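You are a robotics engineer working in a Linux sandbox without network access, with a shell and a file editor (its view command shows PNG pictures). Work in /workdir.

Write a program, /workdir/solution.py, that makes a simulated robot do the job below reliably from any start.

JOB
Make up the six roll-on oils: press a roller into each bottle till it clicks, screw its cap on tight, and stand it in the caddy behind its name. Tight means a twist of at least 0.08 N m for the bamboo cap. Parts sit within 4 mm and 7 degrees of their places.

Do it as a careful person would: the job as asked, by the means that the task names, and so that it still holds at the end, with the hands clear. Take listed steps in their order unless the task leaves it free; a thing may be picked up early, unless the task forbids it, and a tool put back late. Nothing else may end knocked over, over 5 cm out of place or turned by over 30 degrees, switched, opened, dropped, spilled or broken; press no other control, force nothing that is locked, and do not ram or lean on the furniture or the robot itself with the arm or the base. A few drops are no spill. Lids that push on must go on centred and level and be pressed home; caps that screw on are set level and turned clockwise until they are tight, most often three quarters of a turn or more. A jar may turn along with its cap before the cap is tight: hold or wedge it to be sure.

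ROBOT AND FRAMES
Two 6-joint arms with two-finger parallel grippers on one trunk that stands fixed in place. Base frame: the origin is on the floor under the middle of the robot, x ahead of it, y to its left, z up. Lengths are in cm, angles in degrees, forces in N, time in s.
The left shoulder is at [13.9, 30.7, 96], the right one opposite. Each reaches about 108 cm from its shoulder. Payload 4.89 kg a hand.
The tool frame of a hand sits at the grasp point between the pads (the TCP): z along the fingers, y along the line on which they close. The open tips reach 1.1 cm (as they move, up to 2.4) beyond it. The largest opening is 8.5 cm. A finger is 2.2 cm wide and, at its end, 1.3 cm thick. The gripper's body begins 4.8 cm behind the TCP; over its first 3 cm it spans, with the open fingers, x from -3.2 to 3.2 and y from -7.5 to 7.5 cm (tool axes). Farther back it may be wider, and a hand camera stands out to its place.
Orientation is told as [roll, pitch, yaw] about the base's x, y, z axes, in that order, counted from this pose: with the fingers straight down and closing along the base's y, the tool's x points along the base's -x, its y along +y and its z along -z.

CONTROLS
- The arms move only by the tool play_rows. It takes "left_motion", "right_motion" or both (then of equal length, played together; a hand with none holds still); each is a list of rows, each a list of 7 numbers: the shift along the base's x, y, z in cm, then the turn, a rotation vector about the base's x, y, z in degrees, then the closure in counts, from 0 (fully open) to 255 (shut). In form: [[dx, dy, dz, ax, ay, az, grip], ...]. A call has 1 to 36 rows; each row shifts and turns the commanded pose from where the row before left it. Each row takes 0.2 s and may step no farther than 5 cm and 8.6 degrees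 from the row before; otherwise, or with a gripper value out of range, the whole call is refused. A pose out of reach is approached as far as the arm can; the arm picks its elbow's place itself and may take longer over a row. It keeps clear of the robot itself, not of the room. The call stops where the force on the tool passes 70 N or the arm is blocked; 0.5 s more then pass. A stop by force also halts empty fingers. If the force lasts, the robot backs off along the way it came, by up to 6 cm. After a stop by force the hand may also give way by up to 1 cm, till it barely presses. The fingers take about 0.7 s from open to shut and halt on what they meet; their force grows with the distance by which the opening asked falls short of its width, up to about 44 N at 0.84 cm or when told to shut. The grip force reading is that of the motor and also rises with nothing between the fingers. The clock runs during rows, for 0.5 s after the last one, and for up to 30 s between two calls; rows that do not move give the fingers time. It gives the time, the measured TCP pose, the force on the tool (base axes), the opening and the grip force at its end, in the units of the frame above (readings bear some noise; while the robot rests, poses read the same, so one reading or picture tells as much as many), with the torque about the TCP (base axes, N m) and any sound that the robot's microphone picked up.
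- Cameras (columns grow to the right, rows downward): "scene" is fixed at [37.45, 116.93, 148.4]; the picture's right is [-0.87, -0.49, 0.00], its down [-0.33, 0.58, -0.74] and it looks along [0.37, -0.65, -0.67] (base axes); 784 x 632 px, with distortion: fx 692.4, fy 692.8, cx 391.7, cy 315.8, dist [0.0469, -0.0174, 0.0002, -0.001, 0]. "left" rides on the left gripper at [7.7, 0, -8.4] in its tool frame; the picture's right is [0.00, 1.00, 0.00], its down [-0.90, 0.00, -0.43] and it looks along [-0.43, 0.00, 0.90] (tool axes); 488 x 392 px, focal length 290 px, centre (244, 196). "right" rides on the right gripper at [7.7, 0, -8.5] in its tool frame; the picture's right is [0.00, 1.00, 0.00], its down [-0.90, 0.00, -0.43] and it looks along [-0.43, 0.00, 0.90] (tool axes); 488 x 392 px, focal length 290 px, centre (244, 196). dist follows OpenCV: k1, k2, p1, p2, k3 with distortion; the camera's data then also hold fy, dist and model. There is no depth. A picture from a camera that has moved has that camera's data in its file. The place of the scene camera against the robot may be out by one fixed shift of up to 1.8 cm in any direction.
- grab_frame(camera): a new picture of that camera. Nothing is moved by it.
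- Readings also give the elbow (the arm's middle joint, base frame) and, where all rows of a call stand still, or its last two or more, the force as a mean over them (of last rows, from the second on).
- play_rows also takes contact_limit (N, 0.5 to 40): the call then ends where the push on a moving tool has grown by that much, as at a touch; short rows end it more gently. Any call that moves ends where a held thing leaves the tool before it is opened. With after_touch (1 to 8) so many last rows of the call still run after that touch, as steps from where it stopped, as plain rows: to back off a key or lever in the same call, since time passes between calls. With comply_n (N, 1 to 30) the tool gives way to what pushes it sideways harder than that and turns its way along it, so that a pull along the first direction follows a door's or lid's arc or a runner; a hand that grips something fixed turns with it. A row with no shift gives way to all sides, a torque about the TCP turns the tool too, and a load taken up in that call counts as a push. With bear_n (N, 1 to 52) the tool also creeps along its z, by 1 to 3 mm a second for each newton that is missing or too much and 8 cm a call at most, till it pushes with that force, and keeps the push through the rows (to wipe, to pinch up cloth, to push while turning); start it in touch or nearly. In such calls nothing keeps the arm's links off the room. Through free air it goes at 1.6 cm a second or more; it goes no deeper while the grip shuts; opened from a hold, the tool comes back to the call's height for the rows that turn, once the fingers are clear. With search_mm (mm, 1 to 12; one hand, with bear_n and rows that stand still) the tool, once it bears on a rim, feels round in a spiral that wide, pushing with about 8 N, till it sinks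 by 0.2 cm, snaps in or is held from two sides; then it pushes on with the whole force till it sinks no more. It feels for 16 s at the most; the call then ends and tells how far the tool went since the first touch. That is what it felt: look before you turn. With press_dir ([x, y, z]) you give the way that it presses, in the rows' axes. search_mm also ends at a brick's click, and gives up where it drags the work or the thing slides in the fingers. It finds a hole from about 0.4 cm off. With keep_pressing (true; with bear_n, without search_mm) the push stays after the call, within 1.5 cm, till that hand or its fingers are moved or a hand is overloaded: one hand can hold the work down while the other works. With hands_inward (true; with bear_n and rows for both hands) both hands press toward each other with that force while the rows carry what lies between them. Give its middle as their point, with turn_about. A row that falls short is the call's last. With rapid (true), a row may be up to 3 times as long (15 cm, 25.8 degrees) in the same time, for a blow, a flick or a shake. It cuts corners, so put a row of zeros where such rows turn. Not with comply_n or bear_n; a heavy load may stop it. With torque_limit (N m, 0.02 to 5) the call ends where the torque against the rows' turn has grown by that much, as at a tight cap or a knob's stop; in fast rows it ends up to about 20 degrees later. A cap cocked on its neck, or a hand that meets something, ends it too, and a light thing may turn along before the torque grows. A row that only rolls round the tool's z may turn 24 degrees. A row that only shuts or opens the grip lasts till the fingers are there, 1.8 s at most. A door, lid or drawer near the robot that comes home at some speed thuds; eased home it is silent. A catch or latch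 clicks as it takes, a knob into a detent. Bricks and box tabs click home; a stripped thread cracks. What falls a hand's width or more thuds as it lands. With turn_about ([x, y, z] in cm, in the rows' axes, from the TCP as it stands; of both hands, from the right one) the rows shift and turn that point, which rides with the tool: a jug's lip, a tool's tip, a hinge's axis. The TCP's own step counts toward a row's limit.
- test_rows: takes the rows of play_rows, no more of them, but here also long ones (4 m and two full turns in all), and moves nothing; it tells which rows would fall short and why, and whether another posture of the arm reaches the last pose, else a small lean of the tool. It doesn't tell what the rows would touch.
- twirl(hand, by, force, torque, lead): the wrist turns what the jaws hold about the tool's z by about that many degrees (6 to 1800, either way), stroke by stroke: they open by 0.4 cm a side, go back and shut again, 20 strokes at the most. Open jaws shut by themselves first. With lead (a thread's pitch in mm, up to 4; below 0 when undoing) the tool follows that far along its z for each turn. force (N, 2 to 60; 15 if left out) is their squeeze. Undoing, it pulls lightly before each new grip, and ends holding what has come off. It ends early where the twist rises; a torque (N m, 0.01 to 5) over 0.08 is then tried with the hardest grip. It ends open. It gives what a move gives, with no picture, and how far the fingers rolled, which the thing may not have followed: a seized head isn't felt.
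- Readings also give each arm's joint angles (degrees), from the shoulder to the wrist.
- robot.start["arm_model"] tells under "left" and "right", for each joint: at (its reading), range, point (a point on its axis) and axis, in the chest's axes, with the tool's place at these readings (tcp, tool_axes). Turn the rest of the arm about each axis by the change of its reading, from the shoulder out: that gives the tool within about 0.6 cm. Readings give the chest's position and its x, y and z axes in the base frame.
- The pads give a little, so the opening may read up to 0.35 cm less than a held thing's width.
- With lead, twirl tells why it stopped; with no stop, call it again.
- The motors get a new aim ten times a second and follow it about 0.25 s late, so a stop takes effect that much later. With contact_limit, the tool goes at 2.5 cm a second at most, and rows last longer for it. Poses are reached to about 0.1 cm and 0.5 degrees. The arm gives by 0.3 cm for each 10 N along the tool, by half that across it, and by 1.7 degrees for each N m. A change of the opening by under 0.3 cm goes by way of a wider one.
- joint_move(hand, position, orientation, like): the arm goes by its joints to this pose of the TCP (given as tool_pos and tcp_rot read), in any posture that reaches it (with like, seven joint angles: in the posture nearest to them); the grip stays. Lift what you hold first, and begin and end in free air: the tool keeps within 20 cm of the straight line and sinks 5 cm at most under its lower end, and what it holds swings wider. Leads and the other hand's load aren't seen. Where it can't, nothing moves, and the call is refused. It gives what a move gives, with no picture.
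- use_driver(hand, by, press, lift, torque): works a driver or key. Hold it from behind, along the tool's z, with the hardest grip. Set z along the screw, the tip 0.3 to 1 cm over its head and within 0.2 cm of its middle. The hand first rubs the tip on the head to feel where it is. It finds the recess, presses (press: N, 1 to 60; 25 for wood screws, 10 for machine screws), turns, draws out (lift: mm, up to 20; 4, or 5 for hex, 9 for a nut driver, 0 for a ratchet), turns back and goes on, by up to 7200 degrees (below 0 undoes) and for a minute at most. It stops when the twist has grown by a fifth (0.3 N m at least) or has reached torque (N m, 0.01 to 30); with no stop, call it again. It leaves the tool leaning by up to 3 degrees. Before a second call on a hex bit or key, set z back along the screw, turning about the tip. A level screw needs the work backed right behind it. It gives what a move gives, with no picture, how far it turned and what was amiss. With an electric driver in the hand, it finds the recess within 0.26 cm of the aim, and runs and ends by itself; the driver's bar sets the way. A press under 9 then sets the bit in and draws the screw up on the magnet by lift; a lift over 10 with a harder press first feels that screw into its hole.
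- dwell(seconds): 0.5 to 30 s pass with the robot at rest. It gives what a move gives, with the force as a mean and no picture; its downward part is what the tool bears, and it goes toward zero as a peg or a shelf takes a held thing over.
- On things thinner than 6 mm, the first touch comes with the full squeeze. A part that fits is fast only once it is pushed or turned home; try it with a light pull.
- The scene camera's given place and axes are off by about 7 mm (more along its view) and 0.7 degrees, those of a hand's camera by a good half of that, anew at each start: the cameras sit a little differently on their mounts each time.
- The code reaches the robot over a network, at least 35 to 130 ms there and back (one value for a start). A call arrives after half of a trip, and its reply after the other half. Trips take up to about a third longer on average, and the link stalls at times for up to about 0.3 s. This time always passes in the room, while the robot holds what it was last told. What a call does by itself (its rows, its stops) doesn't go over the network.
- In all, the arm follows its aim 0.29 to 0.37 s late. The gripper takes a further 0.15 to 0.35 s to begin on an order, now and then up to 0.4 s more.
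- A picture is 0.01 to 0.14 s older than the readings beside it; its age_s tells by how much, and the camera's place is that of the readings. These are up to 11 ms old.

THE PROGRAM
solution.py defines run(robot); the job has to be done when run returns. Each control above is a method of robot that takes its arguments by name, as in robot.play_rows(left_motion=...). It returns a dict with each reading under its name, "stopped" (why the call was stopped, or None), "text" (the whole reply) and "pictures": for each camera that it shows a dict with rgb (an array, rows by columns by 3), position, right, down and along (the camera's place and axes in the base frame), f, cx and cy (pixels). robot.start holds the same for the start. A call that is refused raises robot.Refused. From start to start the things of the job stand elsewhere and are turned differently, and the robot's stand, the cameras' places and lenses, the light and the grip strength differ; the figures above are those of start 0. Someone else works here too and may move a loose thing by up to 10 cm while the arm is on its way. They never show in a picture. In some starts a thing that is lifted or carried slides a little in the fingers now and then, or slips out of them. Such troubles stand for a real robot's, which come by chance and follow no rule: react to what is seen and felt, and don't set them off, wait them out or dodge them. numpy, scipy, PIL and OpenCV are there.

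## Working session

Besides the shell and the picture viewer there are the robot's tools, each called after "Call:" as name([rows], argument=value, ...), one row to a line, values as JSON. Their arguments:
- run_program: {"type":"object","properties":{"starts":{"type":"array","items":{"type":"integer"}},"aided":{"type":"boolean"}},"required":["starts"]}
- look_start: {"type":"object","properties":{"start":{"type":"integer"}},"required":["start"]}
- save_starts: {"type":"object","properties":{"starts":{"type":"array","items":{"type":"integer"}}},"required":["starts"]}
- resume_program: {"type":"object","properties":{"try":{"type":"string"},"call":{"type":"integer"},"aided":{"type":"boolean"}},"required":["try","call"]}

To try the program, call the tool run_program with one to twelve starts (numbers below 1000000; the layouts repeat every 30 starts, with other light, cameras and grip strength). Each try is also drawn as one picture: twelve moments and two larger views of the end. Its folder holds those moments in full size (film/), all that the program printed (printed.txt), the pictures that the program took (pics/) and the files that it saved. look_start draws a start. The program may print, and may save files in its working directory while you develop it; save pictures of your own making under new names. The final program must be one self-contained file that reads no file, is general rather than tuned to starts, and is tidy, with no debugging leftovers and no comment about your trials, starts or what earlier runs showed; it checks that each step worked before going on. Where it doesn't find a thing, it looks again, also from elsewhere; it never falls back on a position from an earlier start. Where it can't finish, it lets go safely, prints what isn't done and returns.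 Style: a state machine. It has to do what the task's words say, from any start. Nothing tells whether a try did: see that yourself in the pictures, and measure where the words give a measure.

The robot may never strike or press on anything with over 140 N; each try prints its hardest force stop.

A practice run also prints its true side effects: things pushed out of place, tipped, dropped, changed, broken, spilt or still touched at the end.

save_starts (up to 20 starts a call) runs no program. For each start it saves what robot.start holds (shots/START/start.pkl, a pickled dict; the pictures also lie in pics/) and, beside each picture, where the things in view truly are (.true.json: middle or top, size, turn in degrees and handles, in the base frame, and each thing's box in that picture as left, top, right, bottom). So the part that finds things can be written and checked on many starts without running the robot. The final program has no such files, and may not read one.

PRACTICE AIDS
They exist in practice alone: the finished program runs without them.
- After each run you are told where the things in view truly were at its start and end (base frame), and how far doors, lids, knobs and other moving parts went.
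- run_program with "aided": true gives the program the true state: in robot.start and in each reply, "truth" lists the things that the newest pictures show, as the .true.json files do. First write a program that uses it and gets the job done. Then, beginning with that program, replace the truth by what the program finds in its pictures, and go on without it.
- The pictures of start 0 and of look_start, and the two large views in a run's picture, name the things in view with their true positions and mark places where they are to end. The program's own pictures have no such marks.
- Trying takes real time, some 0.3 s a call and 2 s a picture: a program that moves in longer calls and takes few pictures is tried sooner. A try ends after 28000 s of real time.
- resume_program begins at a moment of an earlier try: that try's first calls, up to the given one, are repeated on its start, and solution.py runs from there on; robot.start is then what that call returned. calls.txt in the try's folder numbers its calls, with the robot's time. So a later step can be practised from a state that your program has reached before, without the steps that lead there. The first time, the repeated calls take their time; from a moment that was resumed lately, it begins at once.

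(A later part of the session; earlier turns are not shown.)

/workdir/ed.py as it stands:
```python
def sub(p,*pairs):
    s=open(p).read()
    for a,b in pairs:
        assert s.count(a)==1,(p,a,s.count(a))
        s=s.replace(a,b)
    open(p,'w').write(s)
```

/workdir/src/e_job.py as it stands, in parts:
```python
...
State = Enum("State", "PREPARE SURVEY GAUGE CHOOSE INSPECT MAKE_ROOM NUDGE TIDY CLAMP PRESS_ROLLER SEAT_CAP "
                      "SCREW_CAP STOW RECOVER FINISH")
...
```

```bash
cd /workdir && cat build.sh && wc -l src/*.py && cat src/e_job.py
```

```text
#!/bin/bash
# build.sh dev [extra.py] | final
cd /workdir
if [ "$1" = final ]; then cat src/[a-y]_*.py | grep -v '^ *NOTE(' > solution.py; else cat src/[a-y]_*.py src/z_dev.py $2 > solution.py; fi
python -m py_compile solution.py && wc -l solution.py
  236 src/a_base.py
  442 src/b_vision.py
  229 src/c_plan.py
  197 src/d_hands.py
  441 src/e_job.py
   59 src/z_dev.py
 1604 total
# --------------------------------------------------------------------------------------------- job

State = Enum("State", "PREPARE SURVEY GAUGE CHOOSE INSPECT MAKE_ROOM NUDGE TIDY CLAMP PRESS_ROLLER SEAT_CAP "
                      "SCREW_CAP STOW RECOVER FINISH")
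Stage = IntEnum("Stage", "BARE ROLLER_IN CAP_ON TIGHT")

# Where the camera is aimed in a survey, and the yaw of the hand. The turned views serve its calibration.
SURVEY = ([(72, y, 0) for y in range(8, 99, 18)] + [(90, y, 0) for y in range(100, 11, -22)]
          + [(90, 42, -90), (90, 60, 90), (88, 52, 150)])
MAX_SEARCHES, MAX_FAILURES, MAX_MISHAPS, MAX_STEPS = 3, 7, 30, 400

# A cap needs 0.08 N m. It has to bear well more than that, under a squeeze that slips before the thread strips.
SURE_TORQUE, CAP_SQUEEZE, LEAST_GRIP = 0.13, 2.0, 19.0
CAP_OPENING, CAP_PITCH, STROKE, LEAST_TURN = 3.6, 0.3, 295.0, 400.0


class Job:
    """The states of the job. Each does one step, checks it and gives the next state."""

    def __init__(self, robot):
        self.hand, self.vise, self.scene = Hand(robot, "left"), Vise(robot), Scene()
        self.mount = np.zeros(6)
        self.stages = dict.fromkeys(OILS, Stage.BARE)
        self.spot = None  # where the next bottle is to stand in the vise
        self.target = self.purpose = None  # the part to fetch next, and the state that it is wanted for
        self.searches = self.mishaps = 0
        self.setbacks = []  # the places at which a step has failed or a part couldn't stay
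        self.checked = False  # whether a survey has seen the caddy since the last oil went in

    # Looking and moving

    def room(self, level=None, without=None):
        """The room as the left hand finds it now."""
        things = [thing for thing in self.scene.things() if thing is not without]
        points = np.vstack([self.scene.obstacles(things), self.vise.surface()])
        return Room(self.scene.table if level is None else level, points)

    def travel(self, goal):
        least_x = self.scene.edge + EDGE_MARGIN if self.hand.load else -np.inf
        self.hand.follow(self.room().route(self.hand.pose, goal, self.hand.boxes(), least_x))

    def look(self, target, yaw, distance):
        self.travel(self.room().viewpoint(target, yaw, distance, self.hand.boxes()))
        if not self.hand.load:
            self.hand.set_jaws(WIDE_OPEN)
        return self.hand.photograph()

    def views(self, shots):
        return [View(*shot, self.mount, self.scene.table) for shot in shots]

    def detect(self, views, area):
        """Bring the list of parts up to date, and note which bottles have a cap on."""
        scene = self.scene
        scene.parts = [part for part in scene.parts if not is_absent(part, views)]
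        scene.detect(views, area, any(self.stages[colour] > Stage.BARE for colour in self.loose_colours()))
        for part in scene.parts:
            if part.kind == "bottle":
                self.stages[part.colour] = min(self.stages[part.colour], Stage.ROLLER_IN)
            elif part.kind == "oil" and self.stages[part.colour] == Stage.ROLLER_IN:
                self.stages[part.colour] = Stage.CAP_ON

    def grasp_for(self, part):
        return self.room(part.floor, part).grasp(part)

    def close_on(self, part, grasp):
        if grasp is None:
            raise Mishap(f"there is no room to take the {part.kind}")
        self.travel(grasp.pose)
        self.hand.set_jaws(grasp.opening)
        self.hand.approach(grasp.pose)
        self.hand.squeeze(part.kind)

    def lift(self, part):
        """Take up the part in the fingers. Near the table's edge it stays low till a fall would end on the table."""
        self.hand.take_up(part)
        start = self.hand.pose.shifted(1.5 * Z)

        def worth(pose):
            inland = self.scene.inland[self.scene.cell(pose.position)]
            return min(inland, EDGE_MARGIN) - apart(pose.position, start.position) / 5

        end = max(self.room().slides(start, self.hand.boxes()), key=worth)
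        if end is not start and self.hand.follow([start, end], 0.5, contact_limit=3):
            raise Mishap(f"the {part.kind} drags")

    def pick_target(self):
        self.close_on(self.target, self.grasp_for(self.target))
        self.scene.parts.remove(self.target)
        self.lift(self.target)

    def bring(self, spots, yaws=YAWS, tilts=(0,), onto=None):
        """Carry the load to above the best of these spots. Gives the pose in which it would rest there."""
        for tilt in tilts:
            if goal := self.room(without=onto).placing(self.hand.load, spots, yaws, tilt):
                self.travel(goal)
                return goal
        raise Mishap(f"there is no room to set the {self.hand.load.kind} down")

    def set_down(self, goal):
        """Lower the load onto the table and let go. Gives the part as it is left.

        A load that bears far too early has something under it, unless it did so at the last place too.
        """
        slide = max(SMALL_SLIDE, self.hand.sag + 0.5)
        if self.hand.feel_down(goal, MAX_SLIDE + 0.4) > slide:
            raise Mishap(f"the {self.hand.load.kind} has slid in the fingers, or something is under it")
        part = self.hand.let_go()
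        if part.tilt < 10:
            return standing(part.kind, np.r_[part.at(0)[:2], self.scene.table], part.colour)
        return replace(part, floor=self.scene.table)

    def open_spots(self):
        """Free places in the left hand's reach; first those away from the edge, from things and from setbacks."""
        spots, inland = self.scene.plane(0)[::8, ::8].reshape(-1, 3), self.scene.inland[::8, ::8].ravel()
        space = KDTree(np.vstack([self.room().points, *self.setbacks])[:, :2]).query(spots[:, :2])[0]
        calm = np.min([apart(spots, place) for place in self.setbacks], 0, initial=16)
        worth = 30 * (inland > EDGE_MARGIN) + np.minimum(space, 9) + calm - apart(spots, self.hand.pose.position) / 25
        free = (space > 3.5) & (inland > 2 * self.vise.INSET) & (apart(spots, ARM_BASE) < 82)
        return spots[free][np.argsort(-worth[free])]

    def put_aside(self):
        """Set the load down in the open, upright if the grip and the room allow it."""
        goal = self.bring(self.open_spots(), tilts=resting_tilts(self.hand.load.axis))
        self.scene.parts.append(self.set_down(goal))

    # Deciding

    def loose_colours(self):
        return [colour for colour in OILS if colour not in self.scene.stowed]

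    def failures(self, part):
        return sum(part.distance(place) < 1.5 for place in self.setbacks)

    def loose(self, *kinds):
        """The loose parts of these kinds that aren't given up; those near the caddy first, since it fills up."""
        parts = [part for part in self.scene.parts if part.kind in kinds and self.failures(part) < MAX_FAILURES]
        return sorted(parts, key=lambda part: (self.failures(part), self.scene.caddy.distance(part.middle)))

    def parts_are_missing(self):
        stages = [self.stages[colour] for colour in self.loose_colours()]
        return (len(self.loose("bottle", "oil")) < len(stages) - bool(self.scene.work)
                or len(self.loose("roller")) < sum(stage < Stage.ROLLER_IN for stage in stages)
                or len(self.loose("cap")) < sum(stage < Stage.CAP_ON for stage in stages))

    def can_finish(self, bottle):
        stage = self.stages[bottle.colour]
        return (stage >= Stage.ROLLER_IN or self.loose("roller")) and (stage >= Stage.CAP_ON or self.loose("cap"))

    def gets_walled_in(self, part):
        """Whether a full caddy would bar the way to a part."""
        if self.scene.caddy.distance(part.middle) > 12:
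            return False
        full = self.scene.obstacles([self.scene.in_hole(colour) for colour in OILS])
        return Room(part.floor, full).grasp(part) is None

    def find_spot(self, bottle):
        """Choose the freest place along the table's edge for the vise. Gives the parts that are in its way."""
        scene, vise = self.scene, self.vise
        others = [part for part in scene.parts if part is not bottle]

        def worth(spot):
            leeway = min((vise.leeway(spot, part) for part in others), default=0)
            setbacks = sum(apart(spot, place) < 4 for place in self.setbacks)
            return leeway - 2 * setbacks - abs(spot[1] - vise.SPAN.mean()) / 10

        columns = [scene.cell(np.array([0, y]))[1] for y in vise.SPAN]
        spots = [scene.plane(0)[np.argmax(scene.inland[:, column] > vise.INSET), column] for column in columns]
        self.spot = max((spot for spot in spots if scene.inland[scene.cell(spot)] > vise.INSET), key=worth)
        return [part for part in others if vise.leeway(self.spot, part) < 0.8]

    def fetch(self, parts, purpose):
        """Go on with the first of these parts that the hand can get at, or else with the very first."""
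        self.target, self.purpose = next(filter(self.grasp_for, parts), parts[0]), purpose
        return State.INSPECT

    # States

    def prepare(self):
        self.vise.unfold()
        return State.SURVEY

    def survey(self):
        """Look over the whole table; each further search does so from other places."""
        scene, (shift, twist) = self.scene, ((0, 0), (9, 50), (-5, -50))[self.searches % 3]
        shots = [self.look(np.array([x, y + shift, scene.table]), yaw or twist, 32) for x, y, yaw in SURVEY]
        if scene.caddy is None:
            self.mount, features = calibrate([picture for picture, _ in shots])
            scene.find_table(features)
            scene.find_card(features)
        views = self.views(shots)
        self.searches += 1
        if not scene.find_fixtures(views):
            return State.SURVEY if self.searches < MAX_SEARCHES else State.FINISH
        scene.stowed = [colour for colour in OILS
                        if self.stages[colour] == Stage.TIGHT and shows_cap(scene.in_hole(colour), views)]
        self.checked = True
        self.detect(views, True)
        return State.CHOOSE if scene.gauged else State.GAUGE

    def gauge(self):
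        """Touch the table. What the pictures had its height wrong by is how far the camera sits out along the tool."""
        spot = self.open_spots()[0]
        goal = Pose(spot + Z * tip_reach(0), attitude(arm_bearing(spot), 0))
        self.travel(goal)
        self.hand.set_jaws(0)
        rise = self.hand.feel_down(goal, 1.5)
        self.scene.shift_up(rise)
        self.mount[:3] -= rise * np.array([0.0, CAMERA_AXIS[0], CAMERA_AXIS[2]])
        self.scene.gauged = rise > -0.8
        return State.CHOOSE if self.scene.gauged else State.GAUGE

    def choose(self):
        if not self.loose_colours():
            return State.FINISH if self.checked else State.SURVEY
        if self.parts_are_missing() and self.searches < MAX_SEARCHES:
            return State.SURVEY
        return self.choose_for_work() if self.scene.work else self.choose_bottle()

    def choose_for_work(self):
        stage = self.stages[self.scene.work.colour]
        if not self.can_finish(self.scene.work):
            raise Mishap("a roller or a cap is missing")
        if stage == Stage.BARE:
            return self.fetch(self.loose("roller"), State.PRESS_ROLLER)
        if stage == Stage.ROLLER_IN:
            return self.fetch(self.loose("cap"), State.SEAT_CAP)
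        return State.SCREW_CAP if stage == Stage.CAP_ON else State.STOW

    def choose_bottle(self):
        """With the vise empty: first put the table in order, then go on with the most advanced bottle."""
        bottles = sorted(filter(self.can_finish, self.loose("bottle", "oil")),
                         key=lambda bottle: (self.failures(bottle) // 2, -self.stages[bottle.colour]))
        if not bottles:
            return State.FINISH
        parts = [part for part in self.scene.parts if self.failures(part) < 2]
        fallen = [part for part in parts if not part.upright and (self.grasp_for(part) or self.gets_walled_in(part))]
        if fallen:
            return self.fetch(fallen, State.CHOOSE)
        hemmed = [part for part in parts if self.gets_walled_in(part)]
        stubborn = [part for part in self.scene.parts if self.failures(part) == 2]
        if badly_placed := list(filter(self.grasp_for, hemmed + stubborn)):
            return self.fetch(badly_placed, State.TIDY)
        self.fetch(bottles, State.CLAMP)
        in_the_way = self.find_spot(self.target)
        return self.fetch(in_the_way, State.TIDY) if in_the_way else State.INSPECT

    def inspect(self):
        """Look at the target closely from three sides, and at what is around it."""
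        part, scene = self.target, self.scene
        straight = arm_bearing(part.middle)
        way = 1 if arm_posture(self.hand.pose)[1] < 0 else -1
        views = self.views([self.look(part.middle, straight + way * yaw, 22) for yaw in (-110, 0, 110)])
        scene.parts.remove(part)
        self.detect(views, apart(scene.grid, part.middle) < 12)
        alike = [found for found in scene.parts if found.kind == part.kind and part.distance(found.middle) < 1.5]
        self.target = min(alike, key=lambda found: apart(found.middle, part.middle), default=None)
        if self.target is None:
            self.searches = 0
            return State.CHOOSE
        if self.grasp_for(self.target) is None:
            return State.MAKE_ROOM
        return self.purpose if self.target.upright else State.TIDY

    def make_room(self):
        """The fingers can't get round the target. Move a neighbour aside, if that can help."""
        part, scene = self.target, self.scene
        self.setbacks.append(part.middle)
        fixed = scene.obstacles([thing for thing in scene.things() if thing not in scene.parts])
        near = [other for other in scene.parts if other is not part and part.distance(other.middle) < 8]
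        if Room(part.floor, fixed).grasp(part) and any(map(self.grasp_for, near)):
            return self.fetch(sorted(near, key=lambda other: part.distance(other.middle)), State.TIDY)
        return State.NUDGE

    def nudge(self):
        """Roll the target a little way from what it lies against, or nearer to the arm."""
        nudging = self.room(self.target.floor, self.target).nudging(self.target)
        if nudging is None:
            raise Mishap(f"the hand can't get at the {self.target.kind}")
        start, stroke = nudging
        self.travel(start)
        self.hand.set_jaws(0)
        if abs(self.hand.feel_down(start, 1.2, force=2)) > 0.7:
            raise Mishap(f"the fingertips didn't find the {self.target.kind}")
        self.hand.play([np.r_[stroke / 10, 0, 0, 0]] * 10 + [STILL] * 2, bear_n=2, press_dir=[0, 0, -1])
        self.target.middle = self.target.middle + stroke / 2
        return State.CHOOSE

    def tidy(self):
        """Move a part that has fallen or is badly placed into the open."""
        self.pick_target()
        self.setbacks.append(self.target.middle)
        self.put_aside()
        return State.CHOOSE

    def clamp(self):
        """Stand a bottle in the vise. The two hands close across each other, which tells its place both ways."""
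        self.pick_target()
        bottle = self.scene.work = self.set_down(self.bring([self.spot], self.vise.CROSS_YAWS))
        self.travel(self.hand.pose.shifted(Z * 12))
        self.scene.work = standing("oil", self.vise.clamp(bottle), bottle.colour)
        return State.CHOOSE

    def press_roller(self):
        hand, bottle = self.hand, self.scene.work
        self.pick_target()
        goal = self.bring([bottle.at(ROLLER_SEAT)], onto=bottle)
        hand.clicked = False
        hand.feel_down(goal, 1.5, force=8)
        if not hand.clicked:
            hand.feel_round(5, 10)
        if not hand.clicked:
            raise Mishap("the roller didn't click in")
        self.stages[bottle.colour] = Stage.ROLLER_IN
        hand.let_go()
        return State.CHOOSE

    def seat_cap(self):
        """Set a cap over the roller and onto the neck."""
        hand, bottle = self.hand, self.scene.work
        self.pick_target()
        goal = self.bring([bottle.at(CAP_SEAT)], onto=bottle)
        if not hand.insert([goal] * 2, 2.6, 0.7, 6):
            raise Mishap("the cap doesn't go onto the neck")
        self.stages[bottle.colour] = Stage.CAP_ON
        hand.let_go()
        return State.CHOOSE

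    def screw_cap(self):
        """Turn the cap stroke by stroke, centred on the bottle, till it has gone down its thread and is tight."""
        hand, cap = self.hand, cap_on(self.scene.work)
        first_yaw = arm_bearing(cap.middle) + STROKE / 2
        start = grasp_pose(cap, first_yaw, 0)
        self.travel(start)
        hand.set_jaws(CAP_OPENING)
        hand.approach(start)
        turned = twist = 0.0
        for _ in range(6):
            hand.settle(start.shifted(-Z * min(turned / 360 * CAP_PITCH, 0.6)))
            hand.squeeze("cap", CAP_SQUEEZE)
            if hand.read("gripper_force") < LEAST_GRIP:
                hand.squeeze("cap")
            if hand.spin(-STROKE, bear_n=4, torque_limit=SURE_TORQUE):
                hand.play([np.r_[0, 0, 0, 0, 0, -2.5]] * 10 + [STILL] * 3)
                twist = hand.read("wrist_torque")[2]
            stroke = first_yaw - unwound_angles(hand.pose)[2]
            turned, sunk = turned + stroke, start.position[2] - hand.pose.position[2]
            hand.set_jaws(CAP_OPENING)
            if twist > SURE_TORQUE:
                break
            hand.spin(stroke)
        NOTE("screw", turned, twist, sunk)
        if twist < SURE_TORQUE or turned < LEAST_TURN or sunk < 0.3:
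            self.take_cap_off()
            raise Mishap("the cap didn't take its thread")
        self.stages[self.scene.work.colour] = Stage.TIGHT
        return State.CHOOSE

    def take_cap_off(self):
        hand = self.hand
        for _ in range(3):
            hand.set_jaws(CAP_OPENING)
            hand.spin(arm_bearing(self.scene.work.middle) - STROKE / 2 - unwound_angles(hand.pose)[2])
            hand.squeeze("cap")
            hand.spin(STROKE, bear_n=2)
        hand.take_up(cap_on(self.scene.work))
        self.stages[self.scene.work.colour] = Stage.ROLLER_IN

    def stow(self):
        """Take the oil at the lean that its hole asks for, and stand it in the caddy."""
        hand, scene, oil = self.hand, self.scene, self.scene.work
        at_hole = self.grasp_for(scene.in_hole(oil.colour))
        if at_hole is None:
            raise Mishap("there is no room at the caddy")
        self.vise.release()
        grasps = self.room(without=oil).grasps(oil, self.vise.CROSS_YAWS, [at_hole.lean])
        self.close_on(oil, best_of(grasps))
        self.scene.work = None
        self.lift(oil)
        name = scene.caddy.place(slot(oil.colour) * 0.6, NAME_ROW)
        shots = [self.look(name, arm_bearing(name), 24)]
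        yaw = self.bring([scene.in_hole(oil.colour).at(0)]).angles[2]
        caddy, fit = fit_caddy(scene.caddy, self.views(shots + [hand.photograph()]), 0)
        NOTE("caddy", caddy, fit, scene.caddy)
        if fit < FAIR_FIT["caddy"] or apart(caddy.top, scene.caddy.top) > 1:
            raise Mishap("the caddy isn't where it was")
        scene.caddy = caddy
        goal = resting_pose(hand.load, scene.in_hole(oil.colour).at(0), yaw, 0)
        goals = [goal] + [goal.shifted(0.45 * heading(yaw + way)) for way in (0, 180, 60, 240, 120, 300)]
        if not hand.insert(goals, HOLE_DEPTH + MAX_SLIDE, HOLE_DEPTH - 0.6, 2):
            raise Mishap("the oil doesn't go into its hole")
        hand.let_go()
        scene.stowed.append(oil.colour)
        self.checked = False
        return State.CHOOSE

    def clear_hands(self):
        """Put what the left hand carries down elsewhere, raise the hand and take the vise away."""
        if self.hand.load:
            self.setbacks.append(self.hand.pose.position)
            self.put_aside()
        self.hand.set_jaws(max(self.hand.opening, min(self.hand.opening + 1.0, 4.0)))
        self.travel(self.hand.pose.shifted(Z * max(0.0, self.scene.table + 18 - self.hand.pose.position[2])))
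        self.vise.release()
        self.scene.work = None

    def recover(self):
        """Get both hands free and begin again from what a new survey shows."""
        self.mishaps += 1
        if self.mishaps > MAX_MISHAPS:
            return State.FINISH
        if self.target:
            self.setbacks.append(self.target.middle)
        self.clear_hands()
        self.scene.parts, self.searches, self.target = [], 0, None
        return State.SURVEY

    def finish(self):
        for _ in range(3):
            try:
                self.clear_hands()
                self.travel(Pose(np.array([self.scene.edge, 55.0, self.scene.table + 30]), DOWN))
                break
            except (Mishap, self.hand.robot.Refused) as trouble:
                print(f"The hands aren't clear yet: {trouble}.")
        left_to_do = ("roller, cap and caddy", "cap and caddy", "tightening and caddy", "caddy")
        for colour in self.loose_colours():
            print(f"Not done for the {colour} oil: {left_to_do[self.stages[colour] - 1]}.")
        print(f"{len(self.scene.stowed)} of {len(OILS)} oils are made up and stand in the caddy.")


def run(robot):
    job, state = Job(robot), State.PREPARE
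    for _ in range(MAX_STEPS):
        try:
            state = getattr(job, state.name.lower())()
        except (Mishap, robot.Refused) as trouble:
            print(f"{state.name}: {trouble}.")
            state = State.RECOVER
        if state is State.FINISH:
            break
    job.finish()
```

```bash
cd /workdir && cat > _e.py <<'EOF'
from ed import sub
sub('src/e_job.py', ("""        if not bottles:
            return State.FINISH
""", """        if not bottles:
            return State.FINISH if self.checked else State.SURVEY
"""))
EOF
python _e.py && timeout 300 python fuzz.py 0 3 1 1 | tail -20; ./build.sh final; python unused.py; awk 'length>120' solution.py | wc -l; grep -n -i 'NOTE\|truth\|debug\|trial\|open(' solution.py
```

```text
0 90 stowed 6 T/M/N 2 0 0 cpu 11 0 [('roller', 135, [74.0, 93.0], 38)]  []
1 97 stowed 6 T/M/N 3 1 1 cpu 20 0 [('roller', 135, [69.0, 72.0], -59)]  []
2 93 stowed 6 T/M/N 3 0 0 cpu 15 0 [('bottle', 90, [73.0, 56.0], 107)]  []
1543 solution.py
['choose', 'recover', 'prepare', 'screw_cap', 'press_roller', 'make_room', 'stow', 'inspect', 'gauge', 'tidy', 'run', 'seat_cap', 'nudge']
0
91:                for trial in (best + step, best - step):
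92:                    value = score(trial)
94:                        best, top = trial, value
1033:        """Note that a part rides with the hand from now on. The pads have centred it between them."""
1156:        """Bring the list of parts up to date, and note which bottles have a cap on."""
```

```bash
cd /workdir && cat src/a_base.py src/d_hands.py
```

```text
"""Make up six roll-on oils.

The left hand looks, fetches and screws. The right hand lies level at the table's edge and serves as a
vise for the bottle in work. Lengths are in cm, angles in degrees, forces in N, all in the base frame.
"""
from dataclasses import dataclass, replace
from enum import Enum, IntEnum
from itertools import combinations, product, takewhile

import cv2
import numpy as np
from scipy import ndimage
from scipy.optimize import least_squares
from scipy.spatial import KDTree
from scipy.spatial.transform import Rotation
from scipy.stats import siegelslopes

X, Y, Z = np.eye(3)
DOWN = np.diag([-1.0, 1.0, -1.0])

# The oils in the order of their names along the caddy.
OILS = ("red", "orange", "yellow", "green", "blue", "purple")

# The outline of each part as convex pieces of (height, radius) rings. An "oil" is a bottle with a cap on.
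SHAPES = {
    "roller": ([(0.05, 0.55), (0.8, 0.55)], [(0.8, 0.75), (1.7, 0.75), (2.0, 0.32)]),
    "cap": ([(0, 1.3), (3.1, 1.3)],),
    "bottle": ([(0, 1.3), (5.55, 1.3), (6.35, 0.75)], [(6.35, 0.75), (7.25, 0.75)]),
    "oil": ([(0, 1.3), (6.3, 1.3)], [(6.3, 1.3), (9.4, 1.3)]),
}
LENGTH = {"roller": 2.25, "cap": 3.1, "bottle": 7.4, "oil": 9.4}
RADIUS = {"roller": 0.75, "cap": 1.3, "bottle": 1.3, "oil": 1.3}

# Heights above a bottle's foot: of a roller that has clicked in, and of a cap that sits loose on the neck.
ROLLER_SEAT, CAP_SEAT = 6.6, 6.9

CADDY_SIZE = (35.0, 8.0, 3.2)
CADDY_PITCH = 5.6
HOLE_ROW, HOLE_DEPTH = 1.2, 2.2
NAME_ROW, NAME_SIZE = -2.2, (4.8, 2.0)
BOARD_HEIGHT, BOARD_HOLE_FLOOR = 1.8, 1.0

# Where the camera is aimed to look for things: x from, x to, y from, y to, and the height to begin with.
WORK_AREA = (56.0, 108.0, 2.0, 122.0)
USUAL_TABLE_HEIGHT = 75.0


class Mishap(Exception):
    """A step didn't go as it should."""


# ---------------------------------------------------------------------------------------- geometry

def turn(axis, degrees):
    return cv2.Rodrigues(axis * np.radians(degrees))[0]


def heading(degrees):
    return np.array([np.cos(np.radians(degrees)), np.sin(np.radians(degrees)), 0.0])


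def bearing(vector):
    return np.degrees(np.arctan2(vector[1], vector[0]))


def unit(vector):
    return vector / np.linalg.norm(vector)


def wrap(degrees):
    return (degrees + 180) % 360 - 180


def apart(a, b):
    """Distance as seen from above."""
    return np.linalg.norm((np.asarray(a) - b)[..., :2], axis=-1)


def lattice(*axes):
    return np.stack(np.meshgrid(*axes, indexing="ij"), -1).reshape(-1, len(axes))


def climb(score, start, steps, levels):
    """Pattern search for the highest score; the steps are halved at each level."""
    best, steps = np.array(start, float), np.array(steps, float)
    top = score(best)
    for _ in range(levels):
        for _ in range(8):
            before = top
            for step in np.diag(steps)[steps > 0]:
                for trial in (best + step, best - step):
                    value = score(trial)
                    if value > top:
                        best, top = trial, value
                        break
            if top == before:
                break
        steps /= 2
    return best, top


def box_points(box, spacing=np.inf):
    """Points through a box that is given by its low and high corners; without a spacing, its corners."""
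    return lattice(*[np.linspace(low, high, int((high - low) / spacing) + 2) for low, high in zip(*box)])


@dataclass(eq=False)
class Pose:
    """The place and axes of a tool."""
    position: np.ndarray
    axes: np.ndarray

    @property
    def angles(self):
        return Rotation.from_matrix(self.axes @ DOWN).as_euler("xyz", degrees=True)

    def shifted(self, shift):
        return Pose(self.position + shift, self.axes)

    def change_to(self, other):
        """The shift and the turn that lead to another pose."""
        twist = Rotation.from_matrix(other.axes @ self.axes.T).as_rotvec(degrees=True)
        return np.r_[other.position - self.position, twist]

    def to_base(self, points):
        return self.position + points @ self.axes.T

    def to_tool(self, points):
        return (points - self.position) @ self.axes


@dataclass(eq=False)
class Part:
    """A round part; its axis points from its foot to its top."""
    kind: str
    middle: np.ndarray
    axis: np.ndarray
    colour: str = ""
    floor: float = -np.inf  # the height of the surface that it stands on or in

    @property
    def tilt(self):
        return np.degrees(np.arccos(np.clip(self.axis[2], -1, 1)))

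    @property
    def upright(self):
        return self.tilt < 1

    def at(self, height):
        return self.middle + np.multiply.outer(height - LENGTH[self.kind] / 2, self.axis)

    def rings(self, profile, count=20):
        across = unit(np.cross(self.axis, Z if abs(self.axis[2]) < 0.9 else X))
        angles = np.linspace(0, 2 * np.pi, count, endpoint=False)
        circle = np.outer(np.cos(angles), across) + np.outer(np.sin(angles), np.cross(self.axis, across))
        heights, radii = np.array(profile, float).T
        return (self.at(heights)[:, None] + radii[:, None, None] * circle).reshape(-1, 3)

    def pieces(self):
        return [np.maximum(self.rings(profile), [-np.inf, -np.inf, self.floor]) for profile in SHAPES[self.kind]]

    def surface(self):
        heights, radii = np.concatenate(SHAPES[self.kind]).T
        levels = np.linspace(0, heights[-1], int(heights[-1] / 0.7) + 2)
        return self.rings(np.c_[levels, np.interp(levels, heights, radii)], 12)

    def carried_by(self, pose):
        """A part that is given in the tool frame, as it is in the base frame with the tool at this pose."""
        return replace(self, middle=pose.to_base(self.middle), axis=pose.axes @ self.axis)

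    def distance(self, point):
        """From a point to the part's axis."""
        height = (point - self.at(0)) @ self.axis
        return np.linalg.norm(point - self.at(np.clip(height, 0, LENGTH[self.kind])))

    def overlaps(self, other):
        return self.distance(other.middle) < RADIUS[self.kind] or other.distance(self.middle) < RADIUS[other.kind]


def standing(kind, foot, colour=""):
    return Part(kind, foot + Z * LENGTH[kind] / 2, Z, colour, foot[2])


@dataclass
class Block:
    """A box on the table, given by the middle of its top."""
    top: np.ndarray
    yaw: float
    size: tuple

    def place(self, along, across):
        u, v = heading(self.yaw), heading(self.yaw + 90)
        return self.top + np.multiply.outer(along, u) + np.multiply.outer(across, v)

    def distance(self, points):
        """How far points lie outside the box as seen from above; below zero within it."""
        return (np.abs((points - self.top) @ turn(Z, self.yaw)) - np.array(self.size) / 2)[..., :2].max(-1)

    def covers(self, points, margin=0.0):
        return self.distance(points) < margin

    def surface(self):
        spans = [np.linspace(-side / 2, side / 2, int(side / 0.7) + 2) for side in self.size[:2]]
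        top = self.place(*lattice(*spans).T)
        rim = top[~self.covers(top, -0.1)]
        return np.vstack([top] + [rim - Z * drop for drop in np.arange(0.7, self.size[2], 0.7)])


def slot(colour):
    """How far from the caddy's middle the name and the hole of an oil are."""
    return (OILS.index(colour) - 2.5) * CADDY_PITCH


# ----------------------------------------------------------------------------------------- gripper

def tip_reach(opening):
    """How far the fingertips stand beyond the TCP; they swing on links."""
    return np.sqrt(5.75 ** 2 - (opening / 2 - 0.57) ** 2) - 3.3


def finger_boxes(opening):
    """Boxes (low corner, high corner) in the tool frame that hold the fingers; the two pads come first."""
    tip, half = tip_reach(opening), opening / 2
    finger = [((-1.15, half, tip - 3.2), (1.15, half + 1.6, tip)),
              ((-1.5, half - 0.2, tip - 5.1), (1.5, min(half + 3.3, 7.5), tip - 3.2)),
              ((-2.0, 0.0, -7.8), (2.0, min(half + 5.3, 7.5), tip - 5.1))]
    return [np.sort(np.array(box) * [1, side, 1], 0) for box in finger for side in (1, -1)]


def hand_boxes(opening):
    """The fingers, the palm, the barrel behind it, the camera and the plug across from that."""
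    return np.array(finger_boxes(opening) + [
        ((-3.3, -4.5, -7.8), (3.3, 4.5, -4.8)), ((-4.4, -4.4, -24.0), (4.4, 4.4, -7.8)),
        ((3.0, -2.6, -13.0), (11.0, 2.6, -6.8)), ((-7.5, -2.5, -14.0), (-4.0, 2.5, -9.0))])


# ------------------------------------------------------------------------------------------- hands

STILL = np.zeros(6)


class Hand:
    """Moves one hand and keeps its latest readings."""

    def __init__(self, robot, side):
        self.robot, self.side, self.reading = robot, side, robot.start
        self.closure = 0
        self.load = None  # the part that it carries, in the tool frame
        self.sag = 0.0  # how much lower the load may hang, since it bore that much too early
        self.clicked = False

    def read(self, name):
        return self.reading[f"{self.side}_{name}"]

    @property
    def pose(self):
        axes = Rotation.from_euler("xyz", self.read("tcp_rot"), degrees=True).as_matrix() @ DOWN
        return Pose(np.array(self.read("tool_pos")), axes)

    @property
    def opening(self):
        return self.read("gripper_width")

    def boxes(self):
        """The space that the hand takes with its load, or at any opening if it has none."""
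        if self.load is None:
            return np.vstack([hand_boxes(WIDE_OPEN), [((-1.5, -5.9, -4.8), (1.5, 5.9, 2.5))]])
        points = np.vstack([self.load.surface() - sag * self.pose.axes[2] for sag in (0, self.sag)])
        return np.vstack([hand_boxes(self.opening), [(points.min(0), points.max(0))]])

    def surface(self):
        return self.pose.to_base(np.vstack([box_points(box, 1.3) for box in hand_boxes(self.opening)]))

    def play(self, rows, **options):
        """Play rows of shift and turn. Tells whether a limit among the options ended them."""
        for end in reversed(range(len(rows), 0, -36)):
            motion = [[*map(float, row), self.closure] for row in rows[max(end - 36, 0):end]]
            self.reading = self.robot.play_rows(**{f"{self.side}_motion": motion}, **options)
            self.clicked |= any("heard" in line and "snap" in line for line in self.reading["text"].splitlines())
            stop = self.reading["stopped"]
            if self.load and self.opening < EMPTY_OPENING:
                kind, self.load = self.load.kind, None
                raise Mishap(f"the {kind} is no longer in the fingers")
            if stop and (not options or "passed its limit" in stop or "left the tool" in stop):
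                raise Mishap(stop)
            if stop:
                return True
        return False

    def follow(self, poses, step=4.5, **options):
        """Go straight from pose to pose, in rows of that length at most, and come to rest."""
        rows, last = [], self.pose
        for pose in poses:
            change = last.change_to(pose)
            count = int(max(np.linalg.norm(change[:3]) / step, np.linalg.norm(change[3:]) / 8.4)) + 1
            rows += [change / count] * count
            last = pose
        return self.play(rows + [STILL] * 2, **options)

    def settle(self, goal):
        """Bring the foot of the load, or else the pads, to their place at a pose that the hand is nearly in."""
        point = self.load.at(0) if self.load else 1.5 * Z
        for _ in range(3):
            miss = goal.to_base(point) - self.pose.to_base(point)
            if np.linalg.norm(miss) > 2:
                raise Mishap(f"the {self.side} hand didn't get to its place")
            if (np.abs(miss) < [0.06, 0.06, 0.09]).all():
                return
            self.play([np.r_[0.8 * miss, 0, 0, 0], STILL])

    def approach(self, goal):
        """Go straight to a pose, ready to stop at a touch, and settle there."""
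        if np.linalg.norm(self.pose.change_to(goal)[3:]) > 10:
            raise Mishap(f"the {self.side} hand didn't turn as far as it should")
        if self.follow([goal], 0.5, contact_limit=4):
            if np.linalg.norm(self.pose.position - goal.position) > 0.5:
                raise Mishap(f"the {self.side} hand met something on its way")
            goal = goal.shifted(Z * (self.pose.position[2] + 0.1 - goal.position[2]))
        self.settle(goal)

    def feel_down(self, goal, start, force=3):
        """Sink slowly from that high above a pose till the load bears. Gives the height above the pose."""
        raised = goal.shifted(Z * start)
        if self.pose.position[2] < raised.position[2]:
            self.follow([self.pose.shifted(Z * (raised.position[2] - self.pose.position[2])), raised])
        self.approach(raised)
        self.follow([self.pose.shifted(-Z * (start + 1))], 0.15, contact_limit=force)
        height = self.pose.position[2] - goal.position[2]
        self.sag = max(height, 0.0)
        return height

    def feel_round(self, width, force):
        """Bear down on a rim and spiral out to that width, in mm, till the load finds its way in."""
        self.play([STILL] * 4, bear_n=force, search_mm=width, press_dir=[0, 0, -1])

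    def insert(self, goals, start, seated, width):
        """Try the load at each of these poses in turn. Tells whether it got within that height of one."""
        for goal in goals:
            if self.feel_down(goal, start) > seated:
                self.feel_round(width, 5)
            if self.pose.position[2] - goal.position[2] < seated:
                return True
        return False

    def spin(self, degrees, **options):
        """Roll an upright hand, clockwise below zero. Tells whether a limit ended it."""
        count = int(abs(degrees) / 22) + 1
        return self.play([np.r_[0, 0, 0, 0, 0, degrees / count]] * count, **options)

    def set_jaws(self, opening):
        closure = int(np.clip(round(255 * (1 - opening / WIDE_OPEN)), 0, 255))
        if closure != self.closure:
            self.closure = closure
            self.play([STILL])

    def squeeze(self, kind, opening=0.0):
        self.set_jaws(opening)
        if not -0.4 < self.opening - 2 * RADIUS[kind] < 0.25:
            raise Mishap(f"the {self.side} fingers didn't close on the {kind}")

    def take_up(self, part):
        """Note that a part rides with the hand from now on. The pads have centred it between them."""
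        pose, flat = self.pose, [1, 0, 1]
        self.load = Part(part.kind, pose.to_tool(part.middle) * flat, unit(part.axis @ pose.axes * flat), part.colour)
        self.sag = 0.0

    def let_go(self):
        """Open the fingers a little. Gives the part as it is left."""
        part, self.load = self.load.carried_by(self.pose), None
        self.set_jaws(2 * RADIUS[part.kind] + CLOSE_PLAY)
        return part

    def photograph(self):
        """A picture of the hand's camera, and the shapes of what the hand itself hides in it."""
        shapes = [box_points(box) for box in finger_boxes(self.opening)] + (self.load.pieces() if self.load else [])
        picture = self.robot.grab_frame(camera=self.side)["pictures"][self.side]
        return picture, [self.pose.to_base(shape) for shape in shapes]


class Vise(Hand):
    """The right hand. It reaches in level from beyond the table's edge and holds a bottle low on its body."""
    BEARING, OPENING, INSET, BACK = 30.0, 4.6, 4.5, 10.0
    AXES = attitude(BEARING, 82) @ turn(Z, 180)
    CROSS_YAWS = (BEARING - 90, BEARING + 90)  # at these the left hand closes across the vise's own closing
    SPAN = np.arange(12.0, 36.1)  # the stretch of the edge that it can serve, in y
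    WRIST, WRIST_ROOM = np.array([-12.0, -20.0, 0.0]), 18.5  # its wrist, from the bottle; the left arm can't go nearer
    POSTURE = [37.6, 60.1, 0.0, 70.7, 30.7, -82.7, -1.3]
    PARKED = Pose(np.array([48.0, -5.0, 85.0]), AXES)

    def __init__(self, robot):
        super().__init__(robot, "right")
        self.engaged = False

    def grip_pose(self, spot, back=0.0):
        return Pose(spot + 3.2 * Z - (1.2 + back) * self.AXES[:, 2], self.AXES)

    def leeway(self, spot, part):
        """How far a part is from being in the way when the two hands work on a bottle at this spot."""
        room, boxes = Room(spot[2], part.surface()), hand_boxes(self.OPENING)
        hands = self.grip_pose(spot), grasp_pose(standing("bottle", spot), self.CROSS_YAWS[0], 0)
        return min(*(room.gap(pose, boxes, 6.0) for pose in hands), part.distance(spot) - 3.5,
                   apart(part.middle, spot + self.WRIST) - self.WRIST_ROOM)

    def unfold(self):
        """Turn the hand level in the free air in front of the table."""
        self.follow([Pose(np.array([48.0, 5.0, 100.0]), DOWN)])
        ready = Pose(np.array([50.0, 12.0, 88.0]), self.AXES)
        self.reading = self.robot.joint_move(hand=self.side, position=ready.position.tolist(),
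                                             orientation=ready.angles.tolist(), like=self.POSTURE)
        self.settle(ready)
        self.set_jaws(self.OPENING)
        self.follow([self.PARKED])

    def clamp(self, bottle):
        """Close on a standing bottle. Gives the place of its foot, which the pads have centred between them."""
        foot = bottle.at(0)
        self.follow([self.grip_pose(foot, self.BACK)])
        self.settle(self.grip_pose(foot, self.BACK))
        self.engaged = True
        self.approach(self.grip_pose(foot))
        self.squeeze(bottle.kind)
        across = unit(self.pose.axes[:, 1] * [1, 1, 0])
        return foot + across * ((self.pose.to_base(1.2 * Z) - foot) @ across)

    def release(self):
        """Let go, draw back from the bottle and get out of the left arm's way."""
        self.set_jaws(self.OPENING)
        if self.engaged:
            self.follow([self.pose.shifted(-self.BACK * self.AXES[:, 2])], 2.0)
            self.engaged = False
        self.follow([self.PARKED])
```

```bash
cd /workdir && cp solution.py final_v3.py
```

```text
(no output)
```

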